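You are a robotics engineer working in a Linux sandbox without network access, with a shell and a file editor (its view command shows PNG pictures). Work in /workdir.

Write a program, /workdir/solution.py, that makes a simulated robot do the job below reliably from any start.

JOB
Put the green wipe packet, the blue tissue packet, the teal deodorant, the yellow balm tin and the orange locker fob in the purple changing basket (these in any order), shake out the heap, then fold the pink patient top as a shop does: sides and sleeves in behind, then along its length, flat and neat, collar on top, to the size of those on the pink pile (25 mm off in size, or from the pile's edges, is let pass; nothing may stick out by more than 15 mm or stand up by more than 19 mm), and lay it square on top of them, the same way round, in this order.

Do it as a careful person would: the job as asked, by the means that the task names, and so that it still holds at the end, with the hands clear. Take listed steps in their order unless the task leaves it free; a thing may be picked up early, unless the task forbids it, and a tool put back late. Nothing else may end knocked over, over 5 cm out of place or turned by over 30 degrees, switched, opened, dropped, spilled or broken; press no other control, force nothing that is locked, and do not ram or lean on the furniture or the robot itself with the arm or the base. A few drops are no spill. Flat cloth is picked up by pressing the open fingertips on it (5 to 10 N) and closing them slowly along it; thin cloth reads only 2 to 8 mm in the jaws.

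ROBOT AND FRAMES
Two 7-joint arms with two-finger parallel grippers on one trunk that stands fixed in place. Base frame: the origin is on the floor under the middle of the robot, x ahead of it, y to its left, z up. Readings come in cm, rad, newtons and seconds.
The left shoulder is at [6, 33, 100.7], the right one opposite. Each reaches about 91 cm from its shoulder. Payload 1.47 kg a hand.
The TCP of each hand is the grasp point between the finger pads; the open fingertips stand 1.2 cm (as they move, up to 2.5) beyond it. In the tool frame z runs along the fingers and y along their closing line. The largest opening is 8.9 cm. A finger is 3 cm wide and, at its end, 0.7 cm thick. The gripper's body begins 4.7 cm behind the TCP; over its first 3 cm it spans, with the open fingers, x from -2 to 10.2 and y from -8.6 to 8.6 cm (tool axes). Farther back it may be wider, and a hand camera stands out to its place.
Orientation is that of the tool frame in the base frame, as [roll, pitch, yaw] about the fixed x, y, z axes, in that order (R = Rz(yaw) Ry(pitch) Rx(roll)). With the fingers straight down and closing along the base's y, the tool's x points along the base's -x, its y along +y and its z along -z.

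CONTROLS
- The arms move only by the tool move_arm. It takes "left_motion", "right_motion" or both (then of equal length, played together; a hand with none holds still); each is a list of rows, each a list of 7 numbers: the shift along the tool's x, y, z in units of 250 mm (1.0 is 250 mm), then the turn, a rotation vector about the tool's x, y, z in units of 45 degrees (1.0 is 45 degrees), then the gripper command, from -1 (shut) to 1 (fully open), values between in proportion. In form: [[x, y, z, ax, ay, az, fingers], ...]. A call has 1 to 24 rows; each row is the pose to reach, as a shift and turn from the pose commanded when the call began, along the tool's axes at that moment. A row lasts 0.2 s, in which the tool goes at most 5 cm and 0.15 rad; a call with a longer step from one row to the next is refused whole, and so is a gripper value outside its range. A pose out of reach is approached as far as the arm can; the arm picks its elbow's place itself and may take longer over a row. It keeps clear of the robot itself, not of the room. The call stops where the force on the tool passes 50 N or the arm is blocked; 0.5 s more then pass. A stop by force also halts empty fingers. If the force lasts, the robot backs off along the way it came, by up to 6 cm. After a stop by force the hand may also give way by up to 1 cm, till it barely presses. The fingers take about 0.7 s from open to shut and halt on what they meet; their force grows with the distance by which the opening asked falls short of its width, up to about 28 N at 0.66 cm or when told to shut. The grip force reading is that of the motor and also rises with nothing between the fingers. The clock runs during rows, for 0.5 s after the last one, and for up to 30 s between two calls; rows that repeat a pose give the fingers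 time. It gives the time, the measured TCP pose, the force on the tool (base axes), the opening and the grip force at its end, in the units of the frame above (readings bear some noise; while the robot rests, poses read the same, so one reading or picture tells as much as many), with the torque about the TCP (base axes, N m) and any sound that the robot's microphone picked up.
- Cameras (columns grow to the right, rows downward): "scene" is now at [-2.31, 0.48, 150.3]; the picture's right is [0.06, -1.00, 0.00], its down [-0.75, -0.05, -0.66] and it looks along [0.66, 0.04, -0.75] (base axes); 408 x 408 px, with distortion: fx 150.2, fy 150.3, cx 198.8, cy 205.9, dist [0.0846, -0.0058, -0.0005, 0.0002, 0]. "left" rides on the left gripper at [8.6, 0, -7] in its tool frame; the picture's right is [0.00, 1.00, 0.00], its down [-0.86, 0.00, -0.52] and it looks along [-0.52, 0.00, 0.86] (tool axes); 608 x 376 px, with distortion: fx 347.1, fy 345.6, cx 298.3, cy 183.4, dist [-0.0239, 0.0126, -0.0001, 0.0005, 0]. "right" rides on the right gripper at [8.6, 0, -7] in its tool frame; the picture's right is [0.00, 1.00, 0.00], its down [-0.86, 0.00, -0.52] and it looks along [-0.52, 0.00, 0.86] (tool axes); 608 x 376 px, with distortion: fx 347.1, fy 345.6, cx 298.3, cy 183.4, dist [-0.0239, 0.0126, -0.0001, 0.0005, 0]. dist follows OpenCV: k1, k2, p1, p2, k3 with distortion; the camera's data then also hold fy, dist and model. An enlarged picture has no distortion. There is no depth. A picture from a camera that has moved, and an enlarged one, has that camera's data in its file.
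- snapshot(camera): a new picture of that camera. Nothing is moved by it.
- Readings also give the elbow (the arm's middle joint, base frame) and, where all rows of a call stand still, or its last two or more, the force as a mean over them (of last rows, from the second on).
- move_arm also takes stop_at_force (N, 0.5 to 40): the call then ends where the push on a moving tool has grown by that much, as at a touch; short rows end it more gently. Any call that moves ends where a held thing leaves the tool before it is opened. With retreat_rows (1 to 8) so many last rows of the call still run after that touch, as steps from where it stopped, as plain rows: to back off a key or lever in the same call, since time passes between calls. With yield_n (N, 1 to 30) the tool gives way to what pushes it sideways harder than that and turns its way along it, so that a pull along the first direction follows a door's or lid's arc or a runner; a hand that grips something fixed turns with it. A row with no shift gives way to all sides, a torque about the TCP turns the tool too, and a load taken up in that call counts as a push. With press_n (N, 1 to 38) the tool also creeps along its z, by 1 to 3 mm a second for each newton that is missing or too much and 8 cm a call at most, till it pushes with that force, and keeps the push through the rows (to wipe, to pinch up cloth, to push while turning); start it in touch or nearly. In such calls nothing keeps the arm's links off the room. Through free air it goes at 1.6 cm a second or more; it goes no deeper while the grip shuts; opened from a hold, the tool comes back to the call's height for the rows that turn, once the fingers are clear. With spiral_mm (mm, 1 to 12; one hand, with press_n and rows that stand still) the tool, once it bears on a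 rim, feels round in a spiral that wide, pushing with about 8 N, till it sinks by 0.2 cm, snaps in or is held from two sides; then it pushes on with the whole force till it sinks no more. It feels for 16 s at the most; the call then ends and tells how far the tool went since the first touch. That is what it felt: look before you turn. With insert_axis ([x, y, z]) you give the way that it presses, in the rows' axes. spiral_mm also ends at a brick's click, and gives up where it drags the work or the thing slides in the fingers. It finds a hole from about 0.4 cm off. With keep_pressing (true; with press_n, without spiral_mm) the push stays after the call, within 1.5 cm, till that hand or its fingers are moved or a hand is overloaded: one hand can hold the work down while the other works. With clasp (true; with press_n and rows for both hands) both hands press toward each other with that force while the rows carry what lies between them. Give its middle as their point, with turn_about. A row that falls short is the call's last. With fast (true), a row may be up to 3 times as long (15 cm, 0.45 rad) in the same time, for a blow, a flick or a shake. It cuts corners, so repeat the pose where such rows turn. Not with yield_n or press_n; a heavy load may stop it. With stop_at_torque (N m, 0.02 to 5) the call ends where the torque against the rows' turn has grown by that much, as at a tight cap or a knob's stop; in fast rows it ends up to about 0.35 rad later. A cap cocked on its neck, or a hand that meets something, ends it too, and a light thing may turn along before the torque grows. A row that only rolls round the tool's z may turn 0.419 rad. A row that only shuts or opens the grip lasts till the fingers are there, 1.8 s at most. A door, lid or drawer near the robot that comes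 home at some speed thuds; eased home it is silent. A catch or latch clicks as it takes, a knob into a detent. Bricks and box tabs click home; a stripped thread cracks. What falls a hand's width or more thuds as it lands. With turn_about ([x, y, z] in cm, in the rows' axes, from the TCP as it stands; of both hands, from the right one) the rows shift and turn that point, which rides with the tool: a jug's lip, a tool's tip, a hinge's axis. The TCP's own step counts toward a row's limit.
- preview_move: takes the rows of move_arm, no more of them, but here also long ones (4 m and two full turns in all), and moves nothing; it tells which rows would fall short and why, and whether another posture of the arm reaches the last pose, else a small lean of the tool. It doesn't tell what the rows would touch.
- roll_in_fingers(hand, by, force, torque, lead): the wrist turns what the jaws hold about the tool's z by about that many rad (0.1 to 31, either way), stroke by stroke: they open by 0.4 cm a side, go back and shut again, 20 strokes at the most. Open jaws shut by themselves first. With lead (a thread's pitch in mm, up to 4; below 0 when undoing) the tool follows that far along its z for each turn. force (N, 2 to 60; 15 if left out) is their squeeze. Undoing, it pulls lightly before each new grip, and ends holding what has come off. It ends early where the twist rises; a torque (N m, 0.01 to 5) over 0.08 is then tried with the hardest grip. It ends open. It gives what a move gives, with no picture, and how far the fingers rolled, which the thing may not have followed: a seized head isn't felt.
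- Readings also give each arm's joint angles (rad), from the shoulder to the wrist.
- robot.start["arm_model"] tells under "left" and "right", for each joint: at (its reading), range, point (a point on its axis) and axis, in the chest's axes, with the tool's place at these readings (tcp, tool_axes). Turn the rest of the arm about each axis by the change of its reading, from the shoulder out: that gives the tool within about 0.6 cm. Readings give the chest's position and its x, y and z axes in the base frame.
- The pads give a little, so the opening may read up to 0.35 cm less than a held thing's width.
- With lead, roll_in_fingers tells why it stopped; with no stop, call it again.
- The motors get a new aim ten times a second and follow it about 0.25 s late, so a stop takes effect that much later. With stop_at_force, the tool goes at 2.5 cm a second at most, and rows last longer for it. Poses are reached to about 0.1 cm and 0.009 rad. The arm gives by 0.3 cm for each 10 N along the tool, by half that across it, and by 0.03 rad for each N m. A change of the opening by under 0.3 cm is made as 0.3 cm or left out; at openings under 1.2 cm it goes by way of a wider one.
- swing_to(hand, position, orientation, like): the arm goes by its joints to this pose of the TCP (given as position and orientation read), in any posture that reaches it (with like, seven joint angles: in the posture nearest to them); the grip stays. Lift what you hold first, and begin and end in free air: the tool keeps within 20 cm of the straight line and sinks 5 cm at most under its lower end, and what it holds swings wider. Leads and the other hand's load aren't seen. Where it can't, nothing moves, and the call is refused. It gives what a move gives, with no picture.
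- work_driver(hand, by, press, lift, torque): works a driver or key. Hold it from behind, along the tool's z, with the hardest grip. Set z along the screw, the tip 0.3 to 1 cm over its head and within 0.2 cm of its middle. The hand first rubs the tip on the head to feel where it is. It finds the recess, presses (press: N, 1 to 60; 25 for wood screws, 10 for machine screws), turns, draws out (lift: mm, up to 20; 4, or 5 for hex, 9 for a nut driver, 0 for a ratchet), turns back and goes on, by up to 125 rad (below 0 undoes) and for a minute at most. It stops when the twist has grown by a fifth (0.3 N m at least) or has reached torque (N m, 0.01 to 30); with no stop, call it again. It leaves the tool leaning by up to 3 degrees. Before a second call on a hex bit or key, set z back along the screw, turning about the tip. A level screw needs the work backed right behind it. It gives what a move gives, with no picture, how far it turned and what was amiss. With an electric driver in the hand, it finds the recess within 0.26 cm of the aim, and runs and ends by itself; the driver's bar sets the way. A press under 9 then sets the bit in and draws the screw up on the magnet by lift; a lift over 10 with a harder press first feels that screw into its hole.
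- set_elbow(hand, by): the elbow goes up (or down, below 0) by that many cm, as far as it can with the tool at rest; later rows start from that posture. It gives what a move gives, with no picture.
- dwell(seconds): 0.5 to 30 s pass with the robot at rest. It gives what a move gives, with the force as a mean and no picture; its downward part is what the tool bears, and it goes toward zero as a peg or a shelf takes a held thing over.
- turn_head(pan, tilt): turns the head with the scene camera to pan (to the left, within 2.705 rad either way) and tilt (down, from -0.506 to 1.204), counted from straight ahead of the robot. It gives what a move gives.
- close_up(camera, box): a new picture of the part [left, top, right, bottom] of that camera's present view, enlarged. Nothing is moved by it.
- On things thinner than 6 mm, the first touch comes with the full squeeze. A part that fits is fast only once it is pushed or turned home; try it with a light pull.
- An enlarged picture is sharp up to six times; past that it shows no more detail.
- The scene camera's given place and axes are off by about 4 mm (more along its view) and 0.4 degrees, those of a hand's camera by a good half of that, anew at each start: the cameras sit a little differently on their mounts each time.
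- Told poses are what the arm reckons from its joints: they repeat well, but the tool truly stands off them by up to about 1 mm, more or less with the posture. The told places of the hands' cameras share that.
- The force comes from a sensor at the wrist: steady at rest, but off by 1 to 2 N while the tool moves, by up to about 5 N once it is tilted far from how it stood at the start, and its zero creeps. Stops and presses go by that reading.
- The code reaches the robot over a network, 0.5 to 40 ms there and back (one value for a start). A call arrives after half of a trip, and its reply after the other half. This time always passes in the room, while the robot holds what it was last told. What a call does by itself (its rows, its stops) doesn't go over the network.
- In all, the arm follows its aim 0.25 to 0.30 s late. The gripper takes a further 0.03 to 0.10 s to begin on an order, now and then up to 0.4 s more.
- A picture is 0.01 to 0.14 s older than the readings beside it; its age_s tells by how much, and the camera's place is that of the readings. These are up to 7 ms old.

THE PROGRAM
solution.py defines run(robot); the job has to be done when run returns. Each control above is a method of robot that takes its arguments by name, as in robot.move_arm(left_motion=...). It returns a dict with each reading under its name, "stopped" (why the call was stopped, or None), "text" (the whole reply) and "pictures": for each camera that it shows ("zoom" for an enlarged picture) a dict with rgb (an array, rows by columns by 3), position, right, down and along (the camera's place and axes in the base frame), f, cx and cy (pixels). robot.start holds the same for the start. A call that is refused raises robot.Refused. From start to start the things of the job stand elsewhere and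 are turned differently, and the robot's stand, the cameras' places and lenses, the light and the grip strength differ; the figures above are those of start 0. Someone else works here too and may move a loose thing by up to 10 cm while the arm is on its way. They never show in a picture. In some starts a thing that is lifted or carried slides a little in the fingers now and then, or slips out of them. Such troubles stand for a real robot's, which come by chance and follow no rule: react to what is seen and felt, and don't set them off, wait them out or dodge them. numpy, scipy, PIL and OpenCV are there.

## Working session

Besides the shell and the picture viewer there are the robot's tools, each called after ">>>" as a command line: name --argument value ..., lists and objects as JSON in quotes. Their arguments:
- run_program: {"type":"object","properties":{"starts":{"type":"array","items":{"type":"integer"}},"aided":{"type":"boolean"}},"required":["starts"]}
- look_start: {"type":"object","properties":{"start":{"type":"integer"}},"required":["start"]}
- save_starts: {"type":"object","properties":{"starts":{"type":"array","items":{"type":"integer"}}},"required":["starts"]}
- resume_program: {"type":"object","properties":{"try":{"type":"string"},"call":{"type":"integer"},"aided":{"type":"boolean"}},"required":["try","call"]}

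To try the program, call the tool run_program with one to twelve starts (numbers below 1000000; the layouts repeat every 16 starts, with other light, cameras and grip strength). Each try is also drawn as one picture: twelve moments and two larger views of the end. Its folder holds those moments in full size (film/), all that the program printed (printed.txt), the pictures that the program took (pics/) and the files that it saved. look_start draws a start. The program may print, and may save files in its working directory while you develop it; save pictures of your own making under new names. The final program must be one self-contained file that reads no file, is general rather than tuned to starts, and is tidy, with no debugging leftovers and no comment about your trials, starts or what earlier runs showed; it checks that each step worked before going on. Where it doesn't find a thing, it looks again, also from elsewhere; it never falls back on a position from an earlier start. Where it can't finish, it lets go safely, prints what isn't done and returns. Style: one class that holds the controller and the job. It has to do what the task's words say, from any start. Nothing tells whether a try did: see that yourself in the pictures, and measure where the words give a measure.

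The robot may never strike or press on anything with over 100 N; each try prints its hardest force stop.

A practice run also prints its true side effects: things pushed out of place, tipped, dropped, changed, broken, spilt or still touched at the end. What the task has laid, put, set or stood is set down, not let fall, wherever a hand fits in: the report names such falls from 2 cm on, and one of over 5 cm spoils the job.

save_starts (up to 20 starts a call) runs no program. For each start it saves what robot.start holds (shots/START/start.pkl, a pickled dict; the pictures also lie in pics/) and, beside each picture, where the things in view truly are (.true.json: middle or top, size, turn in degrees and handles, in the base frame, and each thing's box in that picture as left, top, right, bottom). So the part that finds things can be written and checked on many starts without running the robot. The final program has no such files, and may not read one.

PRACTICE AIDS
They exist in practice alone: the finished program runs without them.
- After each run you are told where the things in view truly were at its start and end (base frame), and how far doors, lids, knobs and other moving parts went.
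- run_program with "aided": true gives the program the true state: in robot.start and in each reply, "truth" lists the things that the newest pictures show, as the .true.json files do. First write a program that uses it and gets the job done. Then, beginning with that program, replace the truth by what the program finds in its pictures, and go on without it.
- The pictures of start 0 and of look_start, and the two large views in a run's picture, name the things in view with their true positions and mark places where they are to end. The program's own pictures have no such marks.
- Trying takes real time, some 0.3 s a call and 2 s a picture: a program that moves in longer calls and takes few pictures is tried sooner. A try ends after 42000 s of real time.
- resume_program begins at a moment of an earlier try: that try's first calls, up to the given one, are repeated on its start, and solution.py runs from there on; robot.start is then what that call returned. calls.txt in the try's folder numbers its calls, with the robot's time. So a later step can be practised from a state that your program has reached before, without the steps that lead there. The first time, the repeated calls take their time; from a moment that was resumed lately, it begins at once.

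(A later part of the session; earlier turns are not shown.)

```bash
cd /workdir; cat src/constants.txt; cat src/p0*; cat src/p1*
```

```text
LENGTH, WIDTH = 36.0, 27.6  # of a folded top
BODY, STRIP = 46.5, 25.0  # its width spread out, and with the sides in; lifting it widens that a little
PATIENCE = 1150  # seconds after which nothing is begun anew
COLLAR = (0, 4, 6.3, 7.6, 9.2, 12), (0, 0.35, 1.0, 1.8, 0.35, -0.8)  # its outline, outward from the middle
FINGER = 2.5  # how far the shut fingertips stand beyond the grasp point
AHEAD, LEFT = np.array([1.0, 0.0]), np.array([0.0, 1.0])
# Rows of (x, z) that throw the top out ahead by its hem, and of (distance past the pile's near edge, height over
# the pile) that swing it out over the pile once it is folded.
FLING = [(62, 139), (74, 139), (62, 138), (53, 137), (52, 137), (53, 139), (65, 134), (76, 128), (75, 139), (80, 130),
         (83, 117), (81, 104), (72, 96), (63, 86)]
SWING = [(4, 40), (-7, 40), (-13, 37), (-1, 36), (12, 34), (17, 39), (17, 27), (16, 15)]
"""Tidies five toiletries into a basket, shakes out a top, folds it and lays it on its pile.

Lengths are in cm, in the robot's base frame.
"""
import cv2
import numpy as np
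from scipy.optimize import least_squares
from scipy.spatial.transform import Rotation

TABLE, TRAY, PILE_TOP = 74.0, 74.4, 78.3
UP = np.array([0.0, 0.0, 1.0])
SIDE = {"left": 1, "right": -1}
OTHER = {"left": "right", "right": "left"}
SHOULDER = {"left": np.array([6.0, 33.0, 100.7]), "right": np.array([6.0, -33.0, 100.7])}
WRIST = np.array([7.6, 0.0, 24.7])  # from the wrist to the grasp point, in the axes of an unrolled tool
PARK = {"left": (42, 58, 108), "right": (42, -52, 108)}
REACH = 87.0
WIDE = 8.9

# Colours: ranges of log(red / green) and log(blue / green), counted from those of the table.
COLOURS = {
    "teal": ((-3, -0.17), (-0.05, 0.33)),
    "green": ((-3, -0.15), (-3, -0.15)),
    "blue": ((-3, 0.1), (0.27, 3)),
    "yellow": ((0.1, 0.48), (-3, -0.35)),
    "orange": ((0.52, 3), (-3, -0.17)),
    "purple": ((0.25, 3), (0.48, 3)),
    "pink": ((0.33, 3), (-0.05, 0.42)),
}

# Name: its place in the basket, and the ways it can lie. Each gives the length (0 for an upright cylinder), width,
# foot and top of the coloured part, and the height at which to grip.
ITEMS = {
    "teal deodorant": ((-4.0, 5.8), [(0, 3.0, 0, 1.9, 5.1), (3.8, 3.0, 0.8, 2.2, 2.85)]),
    "green wipe packet": ((2.9, -4.4), [(7.0, 4.2, 0, 2.0, 2.75), (7.0, 2.0, 0, 4.2, 3.5)]),
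    "blue tissue packet": ((2.9, 4.4), [(6.9, 4.45, 0, 2.2, 2.75), (6.9, 2.2, 0, 4.5, 3.5)]),
    "yellow balm tin": ((-4.0, -5.4), [(0, 3.6, 1.3, 2.2, 2.85)]),
    "orange locker fob": ((-4.0, -0.2), [(4.4, 2.95, 0.3, 1.4, 2.85), (4.4, 1.6, 0.3, 2.8, 3.0)]),
}
#CONSTANTS


class Job:
    def __init__(self, robot):
        self.robot = robot
        self.reply = robot.start
        self.aim = {hand: self.pose(hand) for hand in SIDE}
        self.jaws = {hand: WIDE for hand in SIDE}
        self.table_tint = {}
        self.head_error = np.eye(3)
        self.scene = self.pile = self.basket = None
        self.fold, self.slant = {}, {}

    # ---- Moving

    def pose(self, hand):
        turn = Rotation.from_euler("xyz", self.reply[hand + "_orientation"]).as_matrix()
        return np.array(self.reply[hand + "_position"], float), turn

    def place(self, hand):
        return self.aim[hand][0]

    def opening(self, hand):
        return self.reply[hand + "_opening"]

    def force(self, hand):
        return np.array(self.reply[hand + "_contact_force"], float)

    @staticmethod
    def way(heading):
        return np.array([np.cos(np.radians(heading)), np.sin(np.radians(heading)), 0.0])

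    @staticmethod
    def tool(heading, lean):
        """Fingers down, leaning toward the heading and closing across it (degrees)."""
        return Rotation.from_euler("ZYZ", [heading, 180 - lean, 180], degrees=True).as_matrix()

    @staticmethod
    def bearing(hand, point):
        x, y = np.asarray(point[:2]) - SHOULDER[hand][:2]
        return np.degrees(np.arctan2(y, x))

    @staticmethod
    def wrist_distance(hand, point, turn):
        x, y, z = turn.T @ (point - SHOULDER[hand])
        return np.hypot(np.hypot(x, y) - WRIST[0], z - WRIST[2])

    @staticmethod
    def lean(hand, point, least=0.0, limit=62.0):
        """How far the tool must lean away from its shoulder for the wrist to stay within the limit."""
        leans = np.radians(np.arange(least, 111))
        offset = np.asarray(point, float) - SHOULDER[hand]
        spans = np.hypot(np.hypot(*offset[:2]) - WRIST[0] * np.cos(leans) - WRIST[2] * np.sin(leans),
                         offset[2] - WRIST[0] * np.sin(leans) + WRIST[2] * np.cos(leans))
        return np.degrees(leans[np.argmin(np.maximum(spans, limit))])

    def outward(self, hand, point, least=0.0, limit=62.0, ridge=None):
        """The tool leaning just enough to reach the point; with ridge, its pads lie along that compass direction."""
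        turn = self.tool(self.bearing(hand, point), self.lean(hand, point, least, limit))
        if ridge is None:
            return turn
        across = np.cross(turn[:, 2], self.way(ridge))
        across /= np.linalg.norm(across)
        return np.c_[np.cross(across, turn[:, 2]), across, turn[:, 2]]

    def play(self, paths, **options):
        """Plays rows of (position, orientation, opening) for one hand or both; tells if they all ran."""
        count = max(map(len, paths.values()))
        paths = {hand: rows + rows[-1:] * (count - len(rows)) for hand, rows in paths.items()}
        for first in range(0, count, 24):
            motions = {}
            for hand, rows in paths.items():
                origin, axes = self.aim[hand]
                motions[hand + "_motion"] = [
                    [*axes.T @ (point - origin) / 25, *Rotation.from_matrix(axes.T @ turn).as_rotvec() / (np.pi / 4),
                     float(np.clip(2 * jaws / WIDE - 1, -1, 1))] for point, turn, jaws in rows[first:first + 24]]
            self.reply = self.robot.move_arm(**motions, **options)
            there = not self.reply["stopped"]
            for hand, rows in paths.items():
                point, turn, self.jaws[hand] = rows[first:first + 24][-1]
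                got = self.pose(hand)
                miss = max(np.linalg.norm(got[0] - point), 15 * Rotation.from_matrix(turn.T @ got[1]).magnitude())
                self.aim[hand] = got if self.reply["stopped"] or "press_n" in options else (point, turn)
                if miss > 1.5:
                    self.aim[hand], there = got, False
            if not there:
                return False
        return True

    def go(self, *legs, step=4.8, rest=0, **options):
        """Moves through legs, each {hand: (position, orientation or None, opening if it changes)}."""
        hands = {hand for leg in legs for hand in leg}
        paths = {hand: [(*self.aim[hand], self.jaws[hand])] for hand in hands}
        for leg in legs:
            moves = {}
            for hand in hands:
                start, axes, jaws = paths[hand][-1]
                point, turn, jaws = (*leg.get(hand, (start, None)), jaws)[:3]
                swing = np.zeros(3) if turn is None else Rotation.from_matrix(axes.T @ turn).as_rotvec()
                moves[hand] = start, np.array(point, float) - start, axes, swing, jaws
            need = max(max(np.linalg.norm(m[1]) / step, np.linalg.norm(m[3]) * 33 / max(step, 4.8)) for m in moves.values())
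            count = max(1, int(np.ceil(need)))
            for hand, (start, shift, axes, swing, jaws) in moves.items():
                paths[hand] += [(start + shift * part, axes @ Rotation.from_rotvec(swing * part).as_matrix(), jaws)
                                for part in np.arange(1, count + 1) / count]
        if step > 4.9:
            options["fast"] = True
        return self.play({hand: rows[1:] + rows[-1:] * rest for hand, rows in paths.items()}, **options)

    def at(self, hand, point, *jaws, **style):
        """A leg that takes one hand to the point, or as near to it as the arm reaches."""
        offset = np.array(point, float) - SHOULDER[hand]
        offset[:2] *= min(np.sqrt(REACH ** 2 - offset[2] ** 2) / np.hypot(*offset[:2]), 1)
        point = SHOULDER[hand] + offset
        return {hand: (point, self.outward(hand, point, **style), *jaws)}

    def shifted(self, shift, *hands):
        """A leg that shifts the hands without turning them."""
        return {hand: (self.place(hand) + shift, None) for hand in hands}

    def parked(self, *hands):
        return {hand: self.at(hand, PARK[hand], WIDE, least=20)[hand] for hand in hands}

    def grip(self, **openings):
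        return self.play({hand: [(*self.aim[hand], jaws)] for hand, jaws in openings.items()})

    def swing(self, hand, point, turn):
        """Takes a hand to the pose by its joints, so that the elbow ends on top."""
        bearing = self.bearing(hand, point)
        roll = Rotation.from_matrix(self.tool(bearing, np.degrees(np.arccos(-turn[2, 2]))).T @ turn).as_rotvec()[2]
        like = [-SIDE[hand] * np.radians(bearing), -0.3, 0, 2.2, 0, 0.8, roll]
        angles = Rotation.from_matrix(turn).as_euler("xyz")
        self.reply = self.robot.swing_to(hand=hand, position=point.tolist(), orientation=angles.tolist(), like=like)
        self.aim[hand] = self.pose(hand)

    def straighten(self, *hands, beyond=0.8):
        """Brings elbows that have drifted aside back on top, where the arms reach farthest and move most freely."""
        for hand in hands:
            if abs(self.reply[hand + "_joint angles"][2]) > beyond:
                try:
                    if self.holds(hand):
                        self.reply = self.robot.set_elbow(hand=hand, by=20)
                    else:
                        self.swing(hand, *self.aim[hand])
                except self.robot.Refused:
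                    print('refused to straighten', hand)  #D
                    continue

    def get_ready(self):
        for hand in SIDE:
            self.swing(hand, *self.parked(hand)[hand][:2])
        self.reply = self.robot.turn_head(pan=0.15, tilt=0.6)
        self.scene = self.snapshot("scene")
    # ---- Seeing

    @staticmethod
    def project(picture, points):
        offset = np.asarray(points, float) - picture["position"]
        depth = np.maximum(offset @ picture["along"], 1e-3)
        x, y = np.clip(offset @ picture["right"] / depth, -3, 3), np.clip(offset @ picture["down"] / depth, -3, 3)
        k1, k2, p1, p2, k3 = picture["dist"]
        r2 = np.minimum(x * x + y * y, 5)
        scale = 1 + k1 * r2 + k2 * r2 ** 2 + k3 * r2 ** 3
        x, y = x * scale + 2 * p1 * x * y + p2 * (r2 + 2 * x * x), y * scale + p1 * (r2 + 2 * y * y) + 2 * p2 * x * y
        return np.stack([picture["f"] * x + picture["cx"], picture["fy"] * y + picture["cy"]], -1)

    @staticmethod
    def shadow(picture, points, height):
        """Where the lines of sight through the points meet the given height."""
        offset = np.asarray(points, float) - picture["position"]
        return (picture["position"] + offset * (height - picture["position"][2]) / np.minimum(offset[..., 2:], -1e-3))[..., :2]

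    def develop(self, raw, camera):
        picture = {key: np.array(raw[key], float) for key in ("position", "right", "down", "along", "f", "cx", "cy")}
        picture.update(camera=camera, fy=raw.get("fy") or raw["f"], dist=np.zeros(5) if raw.get("dist") is None else raw["dist"])
        if camera == "scene":
            for axis in ("right", "down", "along"):
                picture[axis] = self.head_error @ picture[axis]
        level = np.log(cv2.GaussianBlur(np.asarray(raw["rgb"], np.float32), (0, 0), 0.8) + 4)
        picture["tint"] = np.dstack([level[..., 0] - level[..., 1], level[..., 2] - level[..., 1], level[..., 1]])
        if camera not in self.table_tint:
            self.table_tint[camera] = 0
            tint = self.sample(picture, self.level_grid((50, 125), (-40, 65), TABLE, 1.0)).reshape(-1, 3)
            tint = tint[tint[:, 2] > 4.2]
            greenest = np.median(tint[tint[:, 0] < np.percentile(tint[:, 0], 35)], 0)
            self.table_tint[camera] = np.median(tint[abs(tint - greenest)[:, :2].max(1) < 0.08], 0)
        return picture

    def snapshot(self, camera):
        return self.develop(self.robot.snapshot(camera=camera)["pictures"][camera], camera)

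    def zoom(self, points):
        """An enlarged picture from the head that takes in the points."""
        pixels = self.project(self.scene, np.reshape(points, (-1, 3)))
        size = self.scene["tint"].shape[0]
        half = min(np.ptp(pixels, axis=0).max() / 2 + 2, size / 2)
        middle = np.clip((pixels.min(0) + pixels.max(0)) / 2, half, size - half)
        box = [int(value) for value in (*middle - half, *middle + half)]
        return self.develop(self.robot.close_up(camera="scene", box=box)["pictures"]["zoom"], "scene")

    def sample(self, picture, points):
        """Redness, blueness and brightness at the points, each counted from the table's own."""
        pixels = self.project(picture, points).astype(np.float32)
        tint = cv2.remap(picture["tint"], pixels, None, cv2.INTER_LINEAR, borderValue=(np.nan,) * 3)
        return tint - self.table_tint[picture["camera"]]

    def shows(self, picture, grid, colour):
        """Where the picture shows the colour at the grid's points."""
        tint = self.sample(picture, grid)
        mask = tint[..., 2] > -1.9
        for channel, (low, high) in enumerate(COLOURS[colour]):
            mask &= (tint[..., channel] > low) & (tint[..., channel] < high)
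        return cv2.morphologyEx(mask.astype(np.uint8), cv2.MORPH_OPEN, np.ones((3, 3), np.uint8)) > 0

    @staticmethod
    def level_grid(xs, ys, height, pitch):
        x, y = np.meshgrid(np.arange(*xs, pitch), np.arange(*ys, pitch), indexing="ij")
        return np.dstack([x, y, np.full_like(x, height)])

    @staticmethod
    def patches(mask, least=1, bridge=1):
        """The connected parts of a mask, the largest first; gaps of up to bridge cells don't part them."""
        grown = cv2.dilate(mask.astype(np.uint8), np.ones((bridge, bridge), np.uint8))
        labels = cv2.connectedComponents(grown)[1] * mask
        areas = np.bincount(labels.ravel())[1:]
        return [labels == label + 1 for label in np.argsort(-areas)[:6] if areas[label] >= least]

    @staticmethod
    def turned(angle):
        return np.array([[np.cos(angle), -np.sin(angle)], [np.sin(angle), np.cos(angle)]])

    @staticmethod
    def rim(length, width, height, rounding=0.0):
        """Points round a level rectangle with rounded corners; without a length, round a circle."""
        length, rounding = (length, rounding) if length else (width, width / 2)
        angles = (np.arange(24) + 0.5) * np.pi / 12
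        ways = np.c_[np.cos(angles), np.sin(angles)]
        return np.c_[np.sign(ways) * [length / 2 - rounding, width / 2 - rounding] + ways * rounding, np.full(24, height)]

    def fit_solid(self, picture, spots, solid):
        """The place, turn and misfit of a solid whose outline, cast on the table, goes round the spots."""
        angles = np.arange(72) * np.pi / 36
        ways = np.array([np.cos(angles), np.sin(angles)])
        hull = cv2.convexHull(spots[:, :2].astype(np.float32))[:, 0]
        seen = (hull @ ways).max(0)

        def misfit(pose):
            points = np.c_[solid[:, :2] @ self.turned(pose[2]).T + pose[:2], solid[:, 2]]
            return (self.shadow(picture, points, TABLE) @ ways).max(0) - seen

        fits = [least_squares(misfit, [*hull.mean(0), angle], loss="soft_l1", f_scale=0.15, max_nfev=25) for angle in (-0.7, 0.02, 0.7, 1.5)]
        best = min(fits, key=lambda fit: fit.cost)
        return best.x[:2], (best.x[2] + np.pi / 2) % np.pi - np.pi / 2, np.abs(best.fun).mean()

    def find(self, picture, colour, solids, region, pitch):
        """The best match in the region for one of the solids: (place, turn, misfit, which solid), or None."""
        grid = self.level_grid(*region, TABLE, pitch)
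        least = min(np.prod(np.ptp(solid[:, :2], axis=0)) for solid in solids) / 6 / pitch ** 2
        fits = [(*self.fit_solid(picture, grid[patch], solid), which)
                for patch in self.patches(self.shows(picture, grid, colour), least, bridge=7)[:3]
                for which, solid in enumerate(solids)]
        return min(fits, key=lambda fit: fit[2] * (1 + fit[3]), default=None)

    def find_basket(self, picture):
        solid = np.vstack([self.rim(14.8, 19.7, TABLE + 5, 1.0), self.rim(13.2, 18.2, TABLE, 1.0)])
        return self.find(picture, "purple", [solid], ((44, 105), (20, 92)), 0.2)

    def find_pile(self, picture):
        solid = np.vstack([self.rim(LENGTH - 3.2, WIDTH, height, 0.8) - (1.4, 0, 0) for height in (PILE_TOP - 0.4, TRAY + 1)]
                          + [(LENGTH / 2 - 0.3, side * 7.5, PILE_TOP - 0.4) for side in (-1, 1)])
        return self.find(picture, "pink", [solid], ((44, 112), (-62, 12)), 0.2)

    def find_item(self, picture, name):
        solids = [np.vstack([self.rim(length, width, TRAY + height, 0.2) for height in (foot, top)])
                  for length, width, foot, top, _ in ITEMS[name][1]]
        if "deodorant" in name:  # upright, its cap hides the half that is turned away
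            solids[0] = solids[0][solids[0][:, 0] > 0]
        return self.find(picture, name.split()[0], solids, ((45, 100), (-20, 80)), 0.15)

    def within(self, spots, thing, length, width):
        """Which spots lie in a rectangle of that size round the thing."""
        local = abs((spots - thing[0]) @ self.turned(thing[1]))
        return (local[..., 0] < length / 2) & (local[..., 1] < width / 2)

    def on_pile(self, points):
        """Points given from the middle of the pile along its length and width, in the base frame."""
        points = np.array(points, float)
        points[..., :2] = points[..., :2] @ self.turned(self.pile[1]).T + self.pile[0]
        return points

    def cloth(self, picture, grid):
        """Where the picture shows the top at the grid's points, leaving out what lines up with the pile."""
        mask = self.shows(picture, grid, "pink")
        for height in (TRAY + 0.5, PILE_TOP):
            mask &= ~self.within(self.shadow(picture, grid, height), self.pile, LENGTH + 4, WIDTH + 4)
        found = self.patches(mask, 200)
        if not found:
            raise RuntimeError("the top is not where it should be")
        return found[0]

    def spread(self, xs, ys, picture=None, pitch=0.25):
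        """The spots in that part of the table which the top covers, as the picture or else the head shows them."""
        grid = self.level_grid(xs, ys, TABLE + 0.6, pitch)
        return grid[self.cloth(picture or self.zoom(grid[::10, ::10]), grid)][:, :2]

    @staticmethod
    def edge(spots, origin, way):
        """Where a line from the origin along the way leaves the cloth."""
        offset = spots - origin
        reach = (offset @ way)[abs(offset @ [-way[1], way[0]]) < 1.0]
        if len(reach) < 50:
            raise RuntimeError("the top's edge is not where it should be")
        return origin + way * np.percentile(reach, 99.5)

    def find_neck(self, spots, guess, heading):
        """The middle of the neck's edge, the top's turn and the misfit, from the outline of the collar."""
        offsets, best = np.arange(-100, 101) * 0.3, (None, None, np.inf)
        for angle in np.radians(heading + np.arange(-24, 25, 2)):
            along, across = ((spots - guess) @ self.turned(angle)).T
            outline = np.full(len(offsets), -50.0)
            np.maximum.at(outline, np.clip(np.round(across / 0.3).astype(int) + 100, 0, 200), along)
            for middle in offsets[abs(offsets) < 13]:
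                near = abs(offsets - middle) < 11
                for size in (1.0, 0.92, 0.84):
                    rest = outline[near] - np.interp(abs(offsets[near] - middle) / size, *COLLAR)
                    misfit = np.minimum(abs(rest - np.median(rest)), 1.5).mean() / size
                    if misfit < best[2]:
                        best = guess + self.turned(angle) @ (np.median(rest), middle), angle, misfit
        return best

    def neckline(self, picture, neck, height):
        """How plainly the seam of the front's deep neckline shows below the neck, from 0 to 1."""
        local = self.level_grid((-13, 0), (-8, 8.1), height, 0.2)
        grid = np.dstack([local[..., :2] @ self.turned(neck[1]).T + neck[0], local[..., 2]])
        inside = cv2.erode(self.shows(picture, grid, "pink").astype(np.float32), np.ones((3, 3)))
        light = np.nan_to_num(self.sample(picture, grid)[..., 2]) * inside
        near, wide = (cv2.GaussianBlur(light, (0, 0), blur) / (cv2.GaussianBlur(inside, (0, 0), blur) + 1e-3) for blur in (1, 4))
        dark = (np.clip((wide - near) / 0.04, -1, 1) * inside)[15:44, 15:66]
        darkest = dark[:, 0]
        for column in range(1, 51):  # the darkest line that first falls and then rises
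            steps = np.pad(darkest, 1, constant_values=-99) - 0.15
            darkest = dark[:, column] + np.max([darkest, steps[2:] if column < 29 else darkest, steps[:-2] if column > 21 else darkest], 0)
        return darkest.max() / 51
```

```bash
cd /workdir; cat src/p2*
```

```text
    def look_down(self, hand, spot, height, jaws=WIDE):
        """A picture from the hand's camera, held nearly straight over the spot."""
        way = np.radians(self.bearing(hand, spot))
        self.go(self.at(hand, (spot[0] - 5 * np.cos(way), spot[1] - 5 * np.sin(way), height), jaws, least=27))
        return self.snapshot(hand)

    def locate(self, hand, finder, guesses, height, misfit, jaws=WIDE):
        """Looks down on one guess after another, and again on a poor match, until the finder is sure or nearly so."""
        matches = []
        for guess in guesses:
            for _ in range(2):
                found = finder(self.look_down(hand, guess, height, jaws))
                print('locate', guess, found)  #D
                if found is None:
                    break
                if found[2] < misfit:
                    return found
                guess = found[0]
                matches.append(found)
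        return min((found for found in matches if found[2] < 1.6 * misfit), key=lambda found: found[2], default=None)

    def survey(self):
        """Finds the pile and the basket with the hands' cameras, and trues the head's camera up on them."""
        self.head_error = np.eye(3)
        seen = [self.find_pile(self.zoom(self.level_grid((46, 101), (-52, 4), TABLE, 9))),
                self.find_basket(self.zoom(self.level_grid((46, 86), (34, 80), TABLE, 13)))]
        self.pile = self.locate("right", self.find_pile, [(seen[0] or [(72, -25)])[0], (72, -15), (72, -35)], 120, 0.9)
        self.go(self.parked("right"))
        self.basket = self.locate("left", self.find_basket, [(seen[1] or [(64, 55)])[0], (64, 45), (64, 65)], 100, 0.6)
        if self.pile is None or self.basket is None:
            raise LookupError("the pile or the basket is not to be seen")
        if all(seen):
            sights = [[np.append(found[0], TABLE + 3) - self.scene["position"] for found in pair]
                      for pair in ((self.pile, self.basket), seen)]
            error = Rotation.align_vectors(*sights)[0]
            print('head', seen, np.degrees(error.as_rotvec()).round(2).tolist())  #D
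            if error.magnitude() < 0.03:
                self.head_error = error.as_matrix()

    # ---- The toiletries

    def pick(self, name, found, higher):
        """Takes the item, looking again on the way down; gives its width and its height in the hand, or None."""
        for above in (11.5, 5.0):
            spot, angle, _, which = found
            length, width, _, _, height = ITEMS[name][1][which]
            height += higher
            turn = self.tool(np.degrees(angle) if length else 0, 8)
            self.go({"left": ((*spot, TRAY + height + above), turn, WIDE if above > 6 else width + 1.7)})
            again = self.find_item(self.snapshot("left"), name)
            print('pick', name, found, again)  #D
            if again is None or np.linalg.norm(again[0] - spot) > (2.5 if above > 6 else 1.0):
                self.go(self.shifted((13 - above) * UP, "left"))
                return None
            if above > 6:
                found = again
        down = self.go({"left": ((*spot, TRAY + height), turn)}, stop_at_force=8)
        if down:
            self.grip(left=width - 0.45)
        if down and -0.41 < self.opening("left") - width < 0.13:
            return width, height
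        self.grip(left=width + 1.7)
        self.go(self.shifted(12 * UP, "left"))
        return None

    def basket_has_moved(self):
        """Whether the left hand's camera shows basket where the table should be, or table where the basket should."""
        (x, y), picture = self.basket[0], self.snapshot("left")
        grid = self.level_grid((x - 16, x + 16), (y - 18, y + 18), TABLE + 5, 0.25)
        table = (abs(self.sample(picture, grid)) < (0.07, 0.07, 0.7)).all(2) & self.within(grid[..., :2], self.basket, 13, 18)
        purple = self.shows(picture, grid, "purple") & ~self.within(grid[..., :2], self.basket, 18, 23)
        print('basket check', table.sum() / 16, purple.sum() / 16)  #D
        return np.sum(table | purple) * 0.25 ** 2 > 8

    def find_basket_again(self, jaws):
        self.basket = self.locate("left", self.find_basket, [self.basket[0], (64, 45), (64, 65)], 100, 0.6, jaws) or self.basket

    def set_down(self, name, width, height):
        """Carries the held item over the basket and lowers it to the floor of its slot; tells if it got there."""
        def over_slot(lift):
            slot = self.basket[0] + self.turned(self.basket[1]) @ ITEMS[name][0]
            return {"left": ((*slot, TRAY + height + lift), self.tool(np.degrees(self.basket[1]), 8))}

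        def held():
            return self.opening("left") > width - 0.41

        self.go(self.shifted(8 * UP, "left"), over_slot(7.5), over_slot(4.8))
        if held() and self.basket_has_moved():
            self.go(over_slot(8))
            self.find_basket_again(self.jaws["left"])
            self.go(over_slot(8), over_slot(4.8))
        if held():
            self.go(over_slot(-0.6), stop_at_force=3)
        arrived = held()
        self.grip(left=width + 0.9)
        self.go({"left": ((*self.place("left")[:2], 89), None)})
        return arrived

    def stow(self, name):
        """Puts the item in the basket. After a miss or a slip it may lie by the tray's rim, and is gripped above that."""
        for higher in (0, 0.4, 0.4, 0, 0.4, 0.8):
            found = self.locate("left", lambda picture: self.find_item(picture, name),
                                [(65, 24), (58, 42), (58, 2), (74, 22), (70, 50), (66, 66)], 101, 0.7)
            if found is None or self.within(found[0], self.basket, 13, 18):
                return
            held = self.pick(name, found, higher)
            if held and self.set_down(name, *held):
                return

    def missing_items(self):
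        """The items that don't show in the basket, seen from up to three places."""
        self.find_basket_again(WIDE)
        (x, y), missing = self.basket[0], list(ITEMS)
        grid = self.level_grid((x - 13, x + 13), (y - 13, y + 13), TABLE + 5, 0.15)
        inside = self.within(grid[..., :2], self.basket, 14, 19)
        for offset in (-9, 0, -14):
            picture = self.look_down("left", (x, y + offset), 100)
            print('in basket', [np.sum(self.shows(picture, grid, name.split()[0]) & inside) * 0.0225 for name in ITEMS])  #D
            missing = [name for name in missing if np.sum(self.shows(picture, grid, name.split()[0]) & inside) * 0.15 ** 2 < 0.8]
            if not missing:
                break
        return missing

    def fill_basket(self):
        """Puts the items in the basket; gives those that are not in it."""
        missing = list(ITEMS)
        for _ in range(3):
            for name in missing:
                self.stow(name)
            missing = self.missing_items()
            if not missing:
                break
        return missing
```

```bash
cd /workdir; cat src/p3.py
```

```text
    # ---- Handling cloth

    def tip(self, hand):
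        point, turn = self.aim[hand]
        return point + FINGER * turn[:, 2]

    def middle(self):
        return (self.tip("left") + self.tip("right")) / 2

    def span(self):
        return np.linalg.norm(self.tip("left") - self.tip("right"))

    def holds(self, hand):
        return self.jaws[hand] == 0 and self.opening(hand) > 0.08

    def check(self, *hands):
        if not all(map(self.holds, hands)):
            raise RuntimeError("the top is not in the fingers")

    def tray_edge(self, x):
        """How far to the left the pile's tray comes, that far ahead."""
        middle, angle = self.pile[:2]
        return middle[1] + 15.5 / np.cos(angle) + (x - middle[0]) * np.tan(angle)

    def pinch(self, gape=6.0, **grips):
        """Presses open fingertips on the cloth and closes them along it; a grip is (point under it, orientation)."""
        poses = {}
        for hand, (point, turn) in grips.items():
            poses[hand] = point + 0.9 * UP - 2.3 * turn[:, 2] + 1.5 * np.clip(4 * turn[2, 0], -1, 1) * turn[:, 0], turn
        if self.go({hand: (point - 3 * axes[:, 2] + 4 * UP, axes, gape) for hand, (point, axes) in poses.items()}, poses):
            down = -sum(turn[2] for _, turn in poses.values())
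            self.play({hand: [(*pose, jaws) for jaws in (gape, *np.linspace(gape, 1.5, 7), 0)] for hand, pose in poses.items()},
                      press_n=7, insert_axis=(down / np.linalg.norm(down)).tolist())
            self.go(self.shifted(1.5 * UP, *poses))
        print('pinch', {hand: (grips[hand][0].round(1).tolist(), self.opening(hand)) for hand in grips})  #D

    def letting_go(self, *hands, jaws=4.0, back=7.0):
        """Legs that open the fingers and draw them back."""
        return ({hand: (self.place(hand), None, jaws) for hand in hands},
                {hand: (self.place(hand) - back * self.aim[hand][1][:, 2] + 2 * UP, None) for hand in hands})

    def aside(self, *hands):
        """A leg that takes empty hands out of the head's view, ready to come back."""
        return {hand: self.at(hand, (52, self.tray_edge(70) + 22 + 40 * SIDE[hand], 104), 6.0, least=10)[hand] for hand in hands}

    def pinch_tips(self, inset, **tips):
        """Pinches the parts of the cloth that stick out farthest; a tip is (the way it points, about where, how near)."""
        for attempt in range(3):
            ys = [near[1] for _, near, _ in tips.values()]
            spots = self.spread((50.5, 96), (min(ys) - 24, max(ys) + 24))
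            spots = spots[~self.within(spots, self.pile, LENGTH + 10, WIDTH + 9) & ~self.within(spots, self.basket, 22, 27)]
            points = {}
            for hand, (way, near, within) in tips.items():
                own = spots[np.linalg.norm(spots - SHOULDER[hand][:2], axis=1) < 84]
                if len(own) < 100:
                    raise RuntimeError("the top lies out of reach")
                reach = own @ self.way(way)[:2] - 3 * np.maximum(np.linalg.norm(own - near, axis=1) - within, 0)
                end = own[np.argmin(np.linalg.norm(own - own[reach > reach.max() - 0.6].mean(0), axis=1))]
                points[hand] = np.append(own[np.linalg.norm(own - end, axis=1) < inset + 2 * attempt].mean(0), TABLE)
                print('tip', hand, near, end)  #D
            lean = max(self.lean(hand, point + 3 * UP, 10, 61) for hand, point in points.items())
            self.pinch(**{hand: (point, self.tool(self.bearing(hand, point), lean)) for hand, point in points.items()})
            tips = {hand: tip for hand, tip in tips.items() if not self.holds(hand)}
            if not tips:
                return
            self.go(*self.letting_go(*tips), self.aside(*tips))
            self.straighten(*tips, beyond=0.4)
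        raise RuntimeError("the top could not be pinched")

    def shake(self, *hands, rest=7):
        lifts = [-7, 0] * 3 + [0] * rest
        self.play({hand: [(self.place(hand) + lift * UP, self.aim[hand][1], 0.0) for lift in lifts] for hand in hands}, fast=True)
        self.check(*hands)

    def hanging(self, *hands):
        """The top's outline as it hangs, from right to left: each y and how far it hangs below the fingertips there."""
        tips = np.array([self.tip(hand) for hand in hands])
        x, _, z = tips.mean(0)
        y, drop = np.meshgrid(np.arange(tips[:, 1].min() - 20, tips[:, 1].max() + 20, 0.5), np.arange(0, z - TABLE + 4, 0.5), indexing="ij")
        grid = np.dstack([np.full_like(y, x), y, z - drop])
        depths = (self.cloth(self.zoom(grid[::10, ::10]), grid) * drop).max(1)
        print('outline', hands, round(self.span(), 1), depths[2::6].round().astype(int))  #D
        return y[:, 0], depths

    def apart(self, span, x, y, z, least=30):
        """A leg that holds the hands side by side."""
        return {hand: self.at(hand, (x, y + side * span / 2, z), least=least)[hand] for hand, side in SIDE.items()}

    def part(self, by):
        """Moves the hands, which stand side by side, that much farther apart."""
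        self.go({hand: (self.place(hand) + (0, side * by / 2, 0), None) for hand, side in SIDE.items()})
        self.check(*SIDE)

    def stretch(self, most, step, pull):
        """Parts the hands until the cloth between them is taut, with about that pull."""
        slack = self.force("right")[1] - self.force("left")[1]
        while self.span() < most:
            self.part(step)
            felt = (self.force("right")[1] - self.force("left")[1] - slack) / 2
            print('stretch', round(self.span(), 1), round(felt, 1))  #D
            if felt > 1.1:
                if abs(pull - felt) > 0.5:
                    self.part(np.clip((pull - felt) / 1.3, -0.8 * step, 1.0))
                return

    # ---- Shaking the heap out

    def hang(self, hand):
        """Lifts the top by one hand, the other letting go, shakes it and gives its length."""
        other, side = OTHER[hand], SIDE[hand]
        y = 12 if hand == "right" else self.tray_edge(70) + 15
        if self.holds(other):
            self.go({**self.at(hand, (70, y + 8 * side, 118), least=30), **self.at(other, (74, y - 22 * side, 108), least=30)})
            self.grip(**{other: WIDE})
        else:
            self.go(self.at(hand, (70, y, 110), least=30))
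        self.go({**self.at(hand, (63, y, 149)), **self.parked(other)})
        self.straighten(other)
        self.shake(hand)
        return self.hanging(hand)[1].max()

    def hand_over(self, hand, length):
        """Trails the lowest tip on the table and pinches it with the other hand."""
        heading = 37 if hand == "left" else -45
        start = np.array([66.5, self.place(hand)[1], min(TABLE + length + 2, 149)])
        self.go(self.at(hand, start, limit=63), self.at(hand, start + 21 * self.way(heading) - 18 * UP, limit=63), step=3.5)
        self.check(hand)
        self.pinch_tips(4, **{OTHER[hand]: (heading + 180, (start + 3 * self.way(heading))[:2], 14)})

    def take_heap(self):
        """Gets some part of the top into one hand, unless one holds it already; tells which."""
        hand = max(SIDE, key=self.holds)
        free = [OTHER[hand]] if self.holds(hand) else list(SIDE)
        self.go(*self.letting_go(*free), self.parked(*free))
        self.straighten(*free, beyond=0.3)
        if self.holds(hand):
            return hand
        try:
            spots = self.spread((48, 112), (-50, 75), pitch=0.4)
        except RuntimeError:
            return self.take_from_pile()
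        middle = spots.mean(0)
        print('heap', middle, len(spots) * 0.16)  #D
        if len(spots) * 0.4 ** 2 < 150 or self.within(middle, self.pile, LENGTH + 16, WIDTH + 16):
            return self.take_from_pile()
        hand = "left" if middle[1] > self.pile[0][1] + 20 else "right"
        self.pinch_tips(4, **{hand: (180 - 37 * SIDE[hand], middle, 18)})
        return hand

    def take_from_pile(self):
        """Pinches what lies loose on the pile and draws it off over the table."""
        for offset in ((-12, 8), (0, 0), (-12, -8), (10, 0)):
            point = self.on_pile((*offset, PILE_TOP))
            self.pinch(right=(point, self.outward("right", point + 3 * UP, 10, 61)))
            if self.holds("right"):
                self.go(self.shifted(30 * UP, "right"))
                return "right"
            self.go(*self.letting_go("right"))
        raise RuntimeError("the top is nowhere within reach")

    def hold_up(self, span):
        """Holds the top up taut between the hands, shakes it and gives its outline."""
        y = self.tray_edge(60) + 26
        self.go(self.apart(min(span, max(self.span(), 30)), 70, y, 112), self.apart(span, 62, y, 142, least=60))
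        self.stretch(82, 2.8, 0.8)
        self.shake(*SIDE)
        return self.hanging(*SIDE)

    def find_sleeve(self, ys, depths):
        """The hand beside which a sleeve hangs, and whether it hangs free, as it does when the other hand has the other one."""
        offsets = ys - self.middle()[1]
        lowest = np.maximum(depths[:-8], depths[8:]) > depths.max() - 6
        steps = (depths[:-8] - depths[8:]) * np.sign(offsets[4:-4]) * lowest  # a free sleeve makes a step in the outline

        def bulge(hand):
            inward = self.span() / 2 - SIDE[hand] * offsets
            chord = np.maximum(inward + 2, 0) * depths[np.argmin(abs(inward - 16))] / 18
            return (depths - chord)[abs(inward - 5) < 11].max()

        print('notch', self.span(), steps.max(), [bulge(hand) for hand in SIDE])  #D
        if steps.max() < 13:
            return max(SIDE, key=bulge), False
        return "left" if offsets[steps.argmax() + 4] > 0 else "right", True

    def take_sleeve(self, mover, ys, depths):
        """Lays down the sleeve that hangs beside that hand, and moves the hand to its tip."""
        offsets, span, keeper, side = ys - self.middle()[1], self.span(), OTHER[mover], SIDE[mover]
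        best = np.argmax((depths + 0.8 * side * offsets) * (depths > 15))
        goal = np.array([70, self.tray_edge(70) + 24 + 0.35 * offsets[best]])
        beyond = max(span / 2 - side * offsets[best], 0)
        tilt = min(3 * (depths.max() - depths[best]), 32)  # keeps the rest of the top up while the sleeve comes down
        y, z, gap = goal[1] + side * beyond, TABLE + depths[best] + 3, span - tilt / 3 - 4
        low, inward = max(z - 17, 89), y - 0.55 * side * beyond
        paths = {mover: ((66, y, z), (84, y, low), (87, inward, 82)),
                 keeper: ((66 + tilt / 3, y - side * gap, z + tilt), (84, y - side * gap, low + tilt / 2),
                          (84, inward - side * (span - 16), 90))}
        self.go(*[{hand: self.at(hand, path[leg], least=30)[hand] for hand, path in paths.items()} for leg in range(3)], step=3.5)
        self.go(*self.letting_go(mover), self.aside(mover))
        self.check(keeper)
        self.straighten(mover)
        self.pinch_tips(4, **{mover: (180 - 25 * side, goal, 11)})

    def flip(self, ys, depths):
        """Lays the hanging top down and takes it by the two corners of its lower end; gives a safe span."""
        y, z = self.tray_edge(70) + 27, TABLE + depths.max() + 3
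        span, above = self.place("left")[1] - self.place("right")[1], y + self.middle()[1] - ys[depths > depths.max() - 9].mean()
        self.go(self.apart(span - 1.5, 66, above, z), self.apart(span - 4, 84, above, z - 17), self.apart(44, 85, y, 86), step=3.5)
        self.go(*self.letting_go(*SIDE, jaws=6.0), self.apart(64, 62, y, 106, least=10))
        self.straighten(*SIDE, beyond=0.3)
        self.pinch_tips(5.5, **{hand: (180 - 45 * side, np.array([69, y + 20 * side]), 13) for hand, side in SIDE.items()})
        return self.span() - 3

    def hangs_open(self, depths, length, evenness):
        """Whether the top hangs at its full width and at least that length, with a lower edge that even."""
        width, low = np.sum(depths > depths.max() - 25) / 2, np.sum(depths > depths.max() - 9) / 2
        print('hold -', round(self.span(), 1), round(low / width, 2), width, depths.max())  #D
        return abs(width - BODY - 0.5) < 6.5 and depths.max() > length and low > evenness * width

    def take_hem(self):
        """Passes the top between the hands by its lowest tips: a diagonal, both sleeves, then both corners of the hem.

        Gives how far it then hangs below the fingers.
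        """
        hand, loose = self.take_heap(), False
        while self.reply["time"] < PATIENCE:
            length = self.hang(hand)
            self.hand_over(hand, length)
            hand, span = OTHER[hand], min(length - 12, 56)
            for moves in range(4 if loose and length > 58 else 0):
                outline = self.hold_up(span)
                if self.hangs_open(outline[1], 40, 0.9) and self.span() > 53:
                    _, depths = self.hold_up(self.flip(*outline))
                    if self.hangs_open(depths, 50, 0.62) and 32 < self.span() < 48:
                        return depths.max()
                    break
                mover, free = self.find_sleeve(*outline)
                if self.span() < 55 or moves == 3 or (moves and not free):
                    break
                self.take_sleeve(mover, *outline)
                hand, span = OTHER[mover] if free else mover, 44
            loose = True
        raise RuntimeError("the hem's corners were not found")

    def lay_out(self, length):
        """Throws the top, which hangs that long, out flat on the table, neck ahead, and draws its hem to the near edge."""
        span, y = self.place("left")[1] - self.place("right")[1] - 0.5, self.tray_edge(60) + 25
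        for lift in np.clip(length - np.array([55, 52, 50]), 0, 8):  # the collar must swing clear of the table
            legs = [self.apart(span, x, y, z + lift, np.interp(z, (86, 112), (10, 62)) + 2 * lift) for x, z in FLING]
            self.go(legs[0], rest=2)
            self.straighten(*SIDE, beyond=0.5)
            self.go(*legs[1:], step=14.8)
            self.go(self.apart(span, 53, self.pile[0][1] + 15.8 + span / 2, 82, least=20), step=3)
            self.check(*SIDE)
            spots = self.spread((54, 128), (y - 39, y + 35), pitch=0.4)
            neck = np.percentile(spots[abs(spots[:, 1] - np.median(spots[:, 1])) < 12, 0], 99.5)
            print('laid out', neck, len(spots) * 0.16, [np.sum(abs(spots[:, 0] - x) < 2) * 0.04 for x in range(60, 112, 8)])  #D
            if neck > 105.5:
                return
        raise RuntimeError("the top does not lie flat")
```

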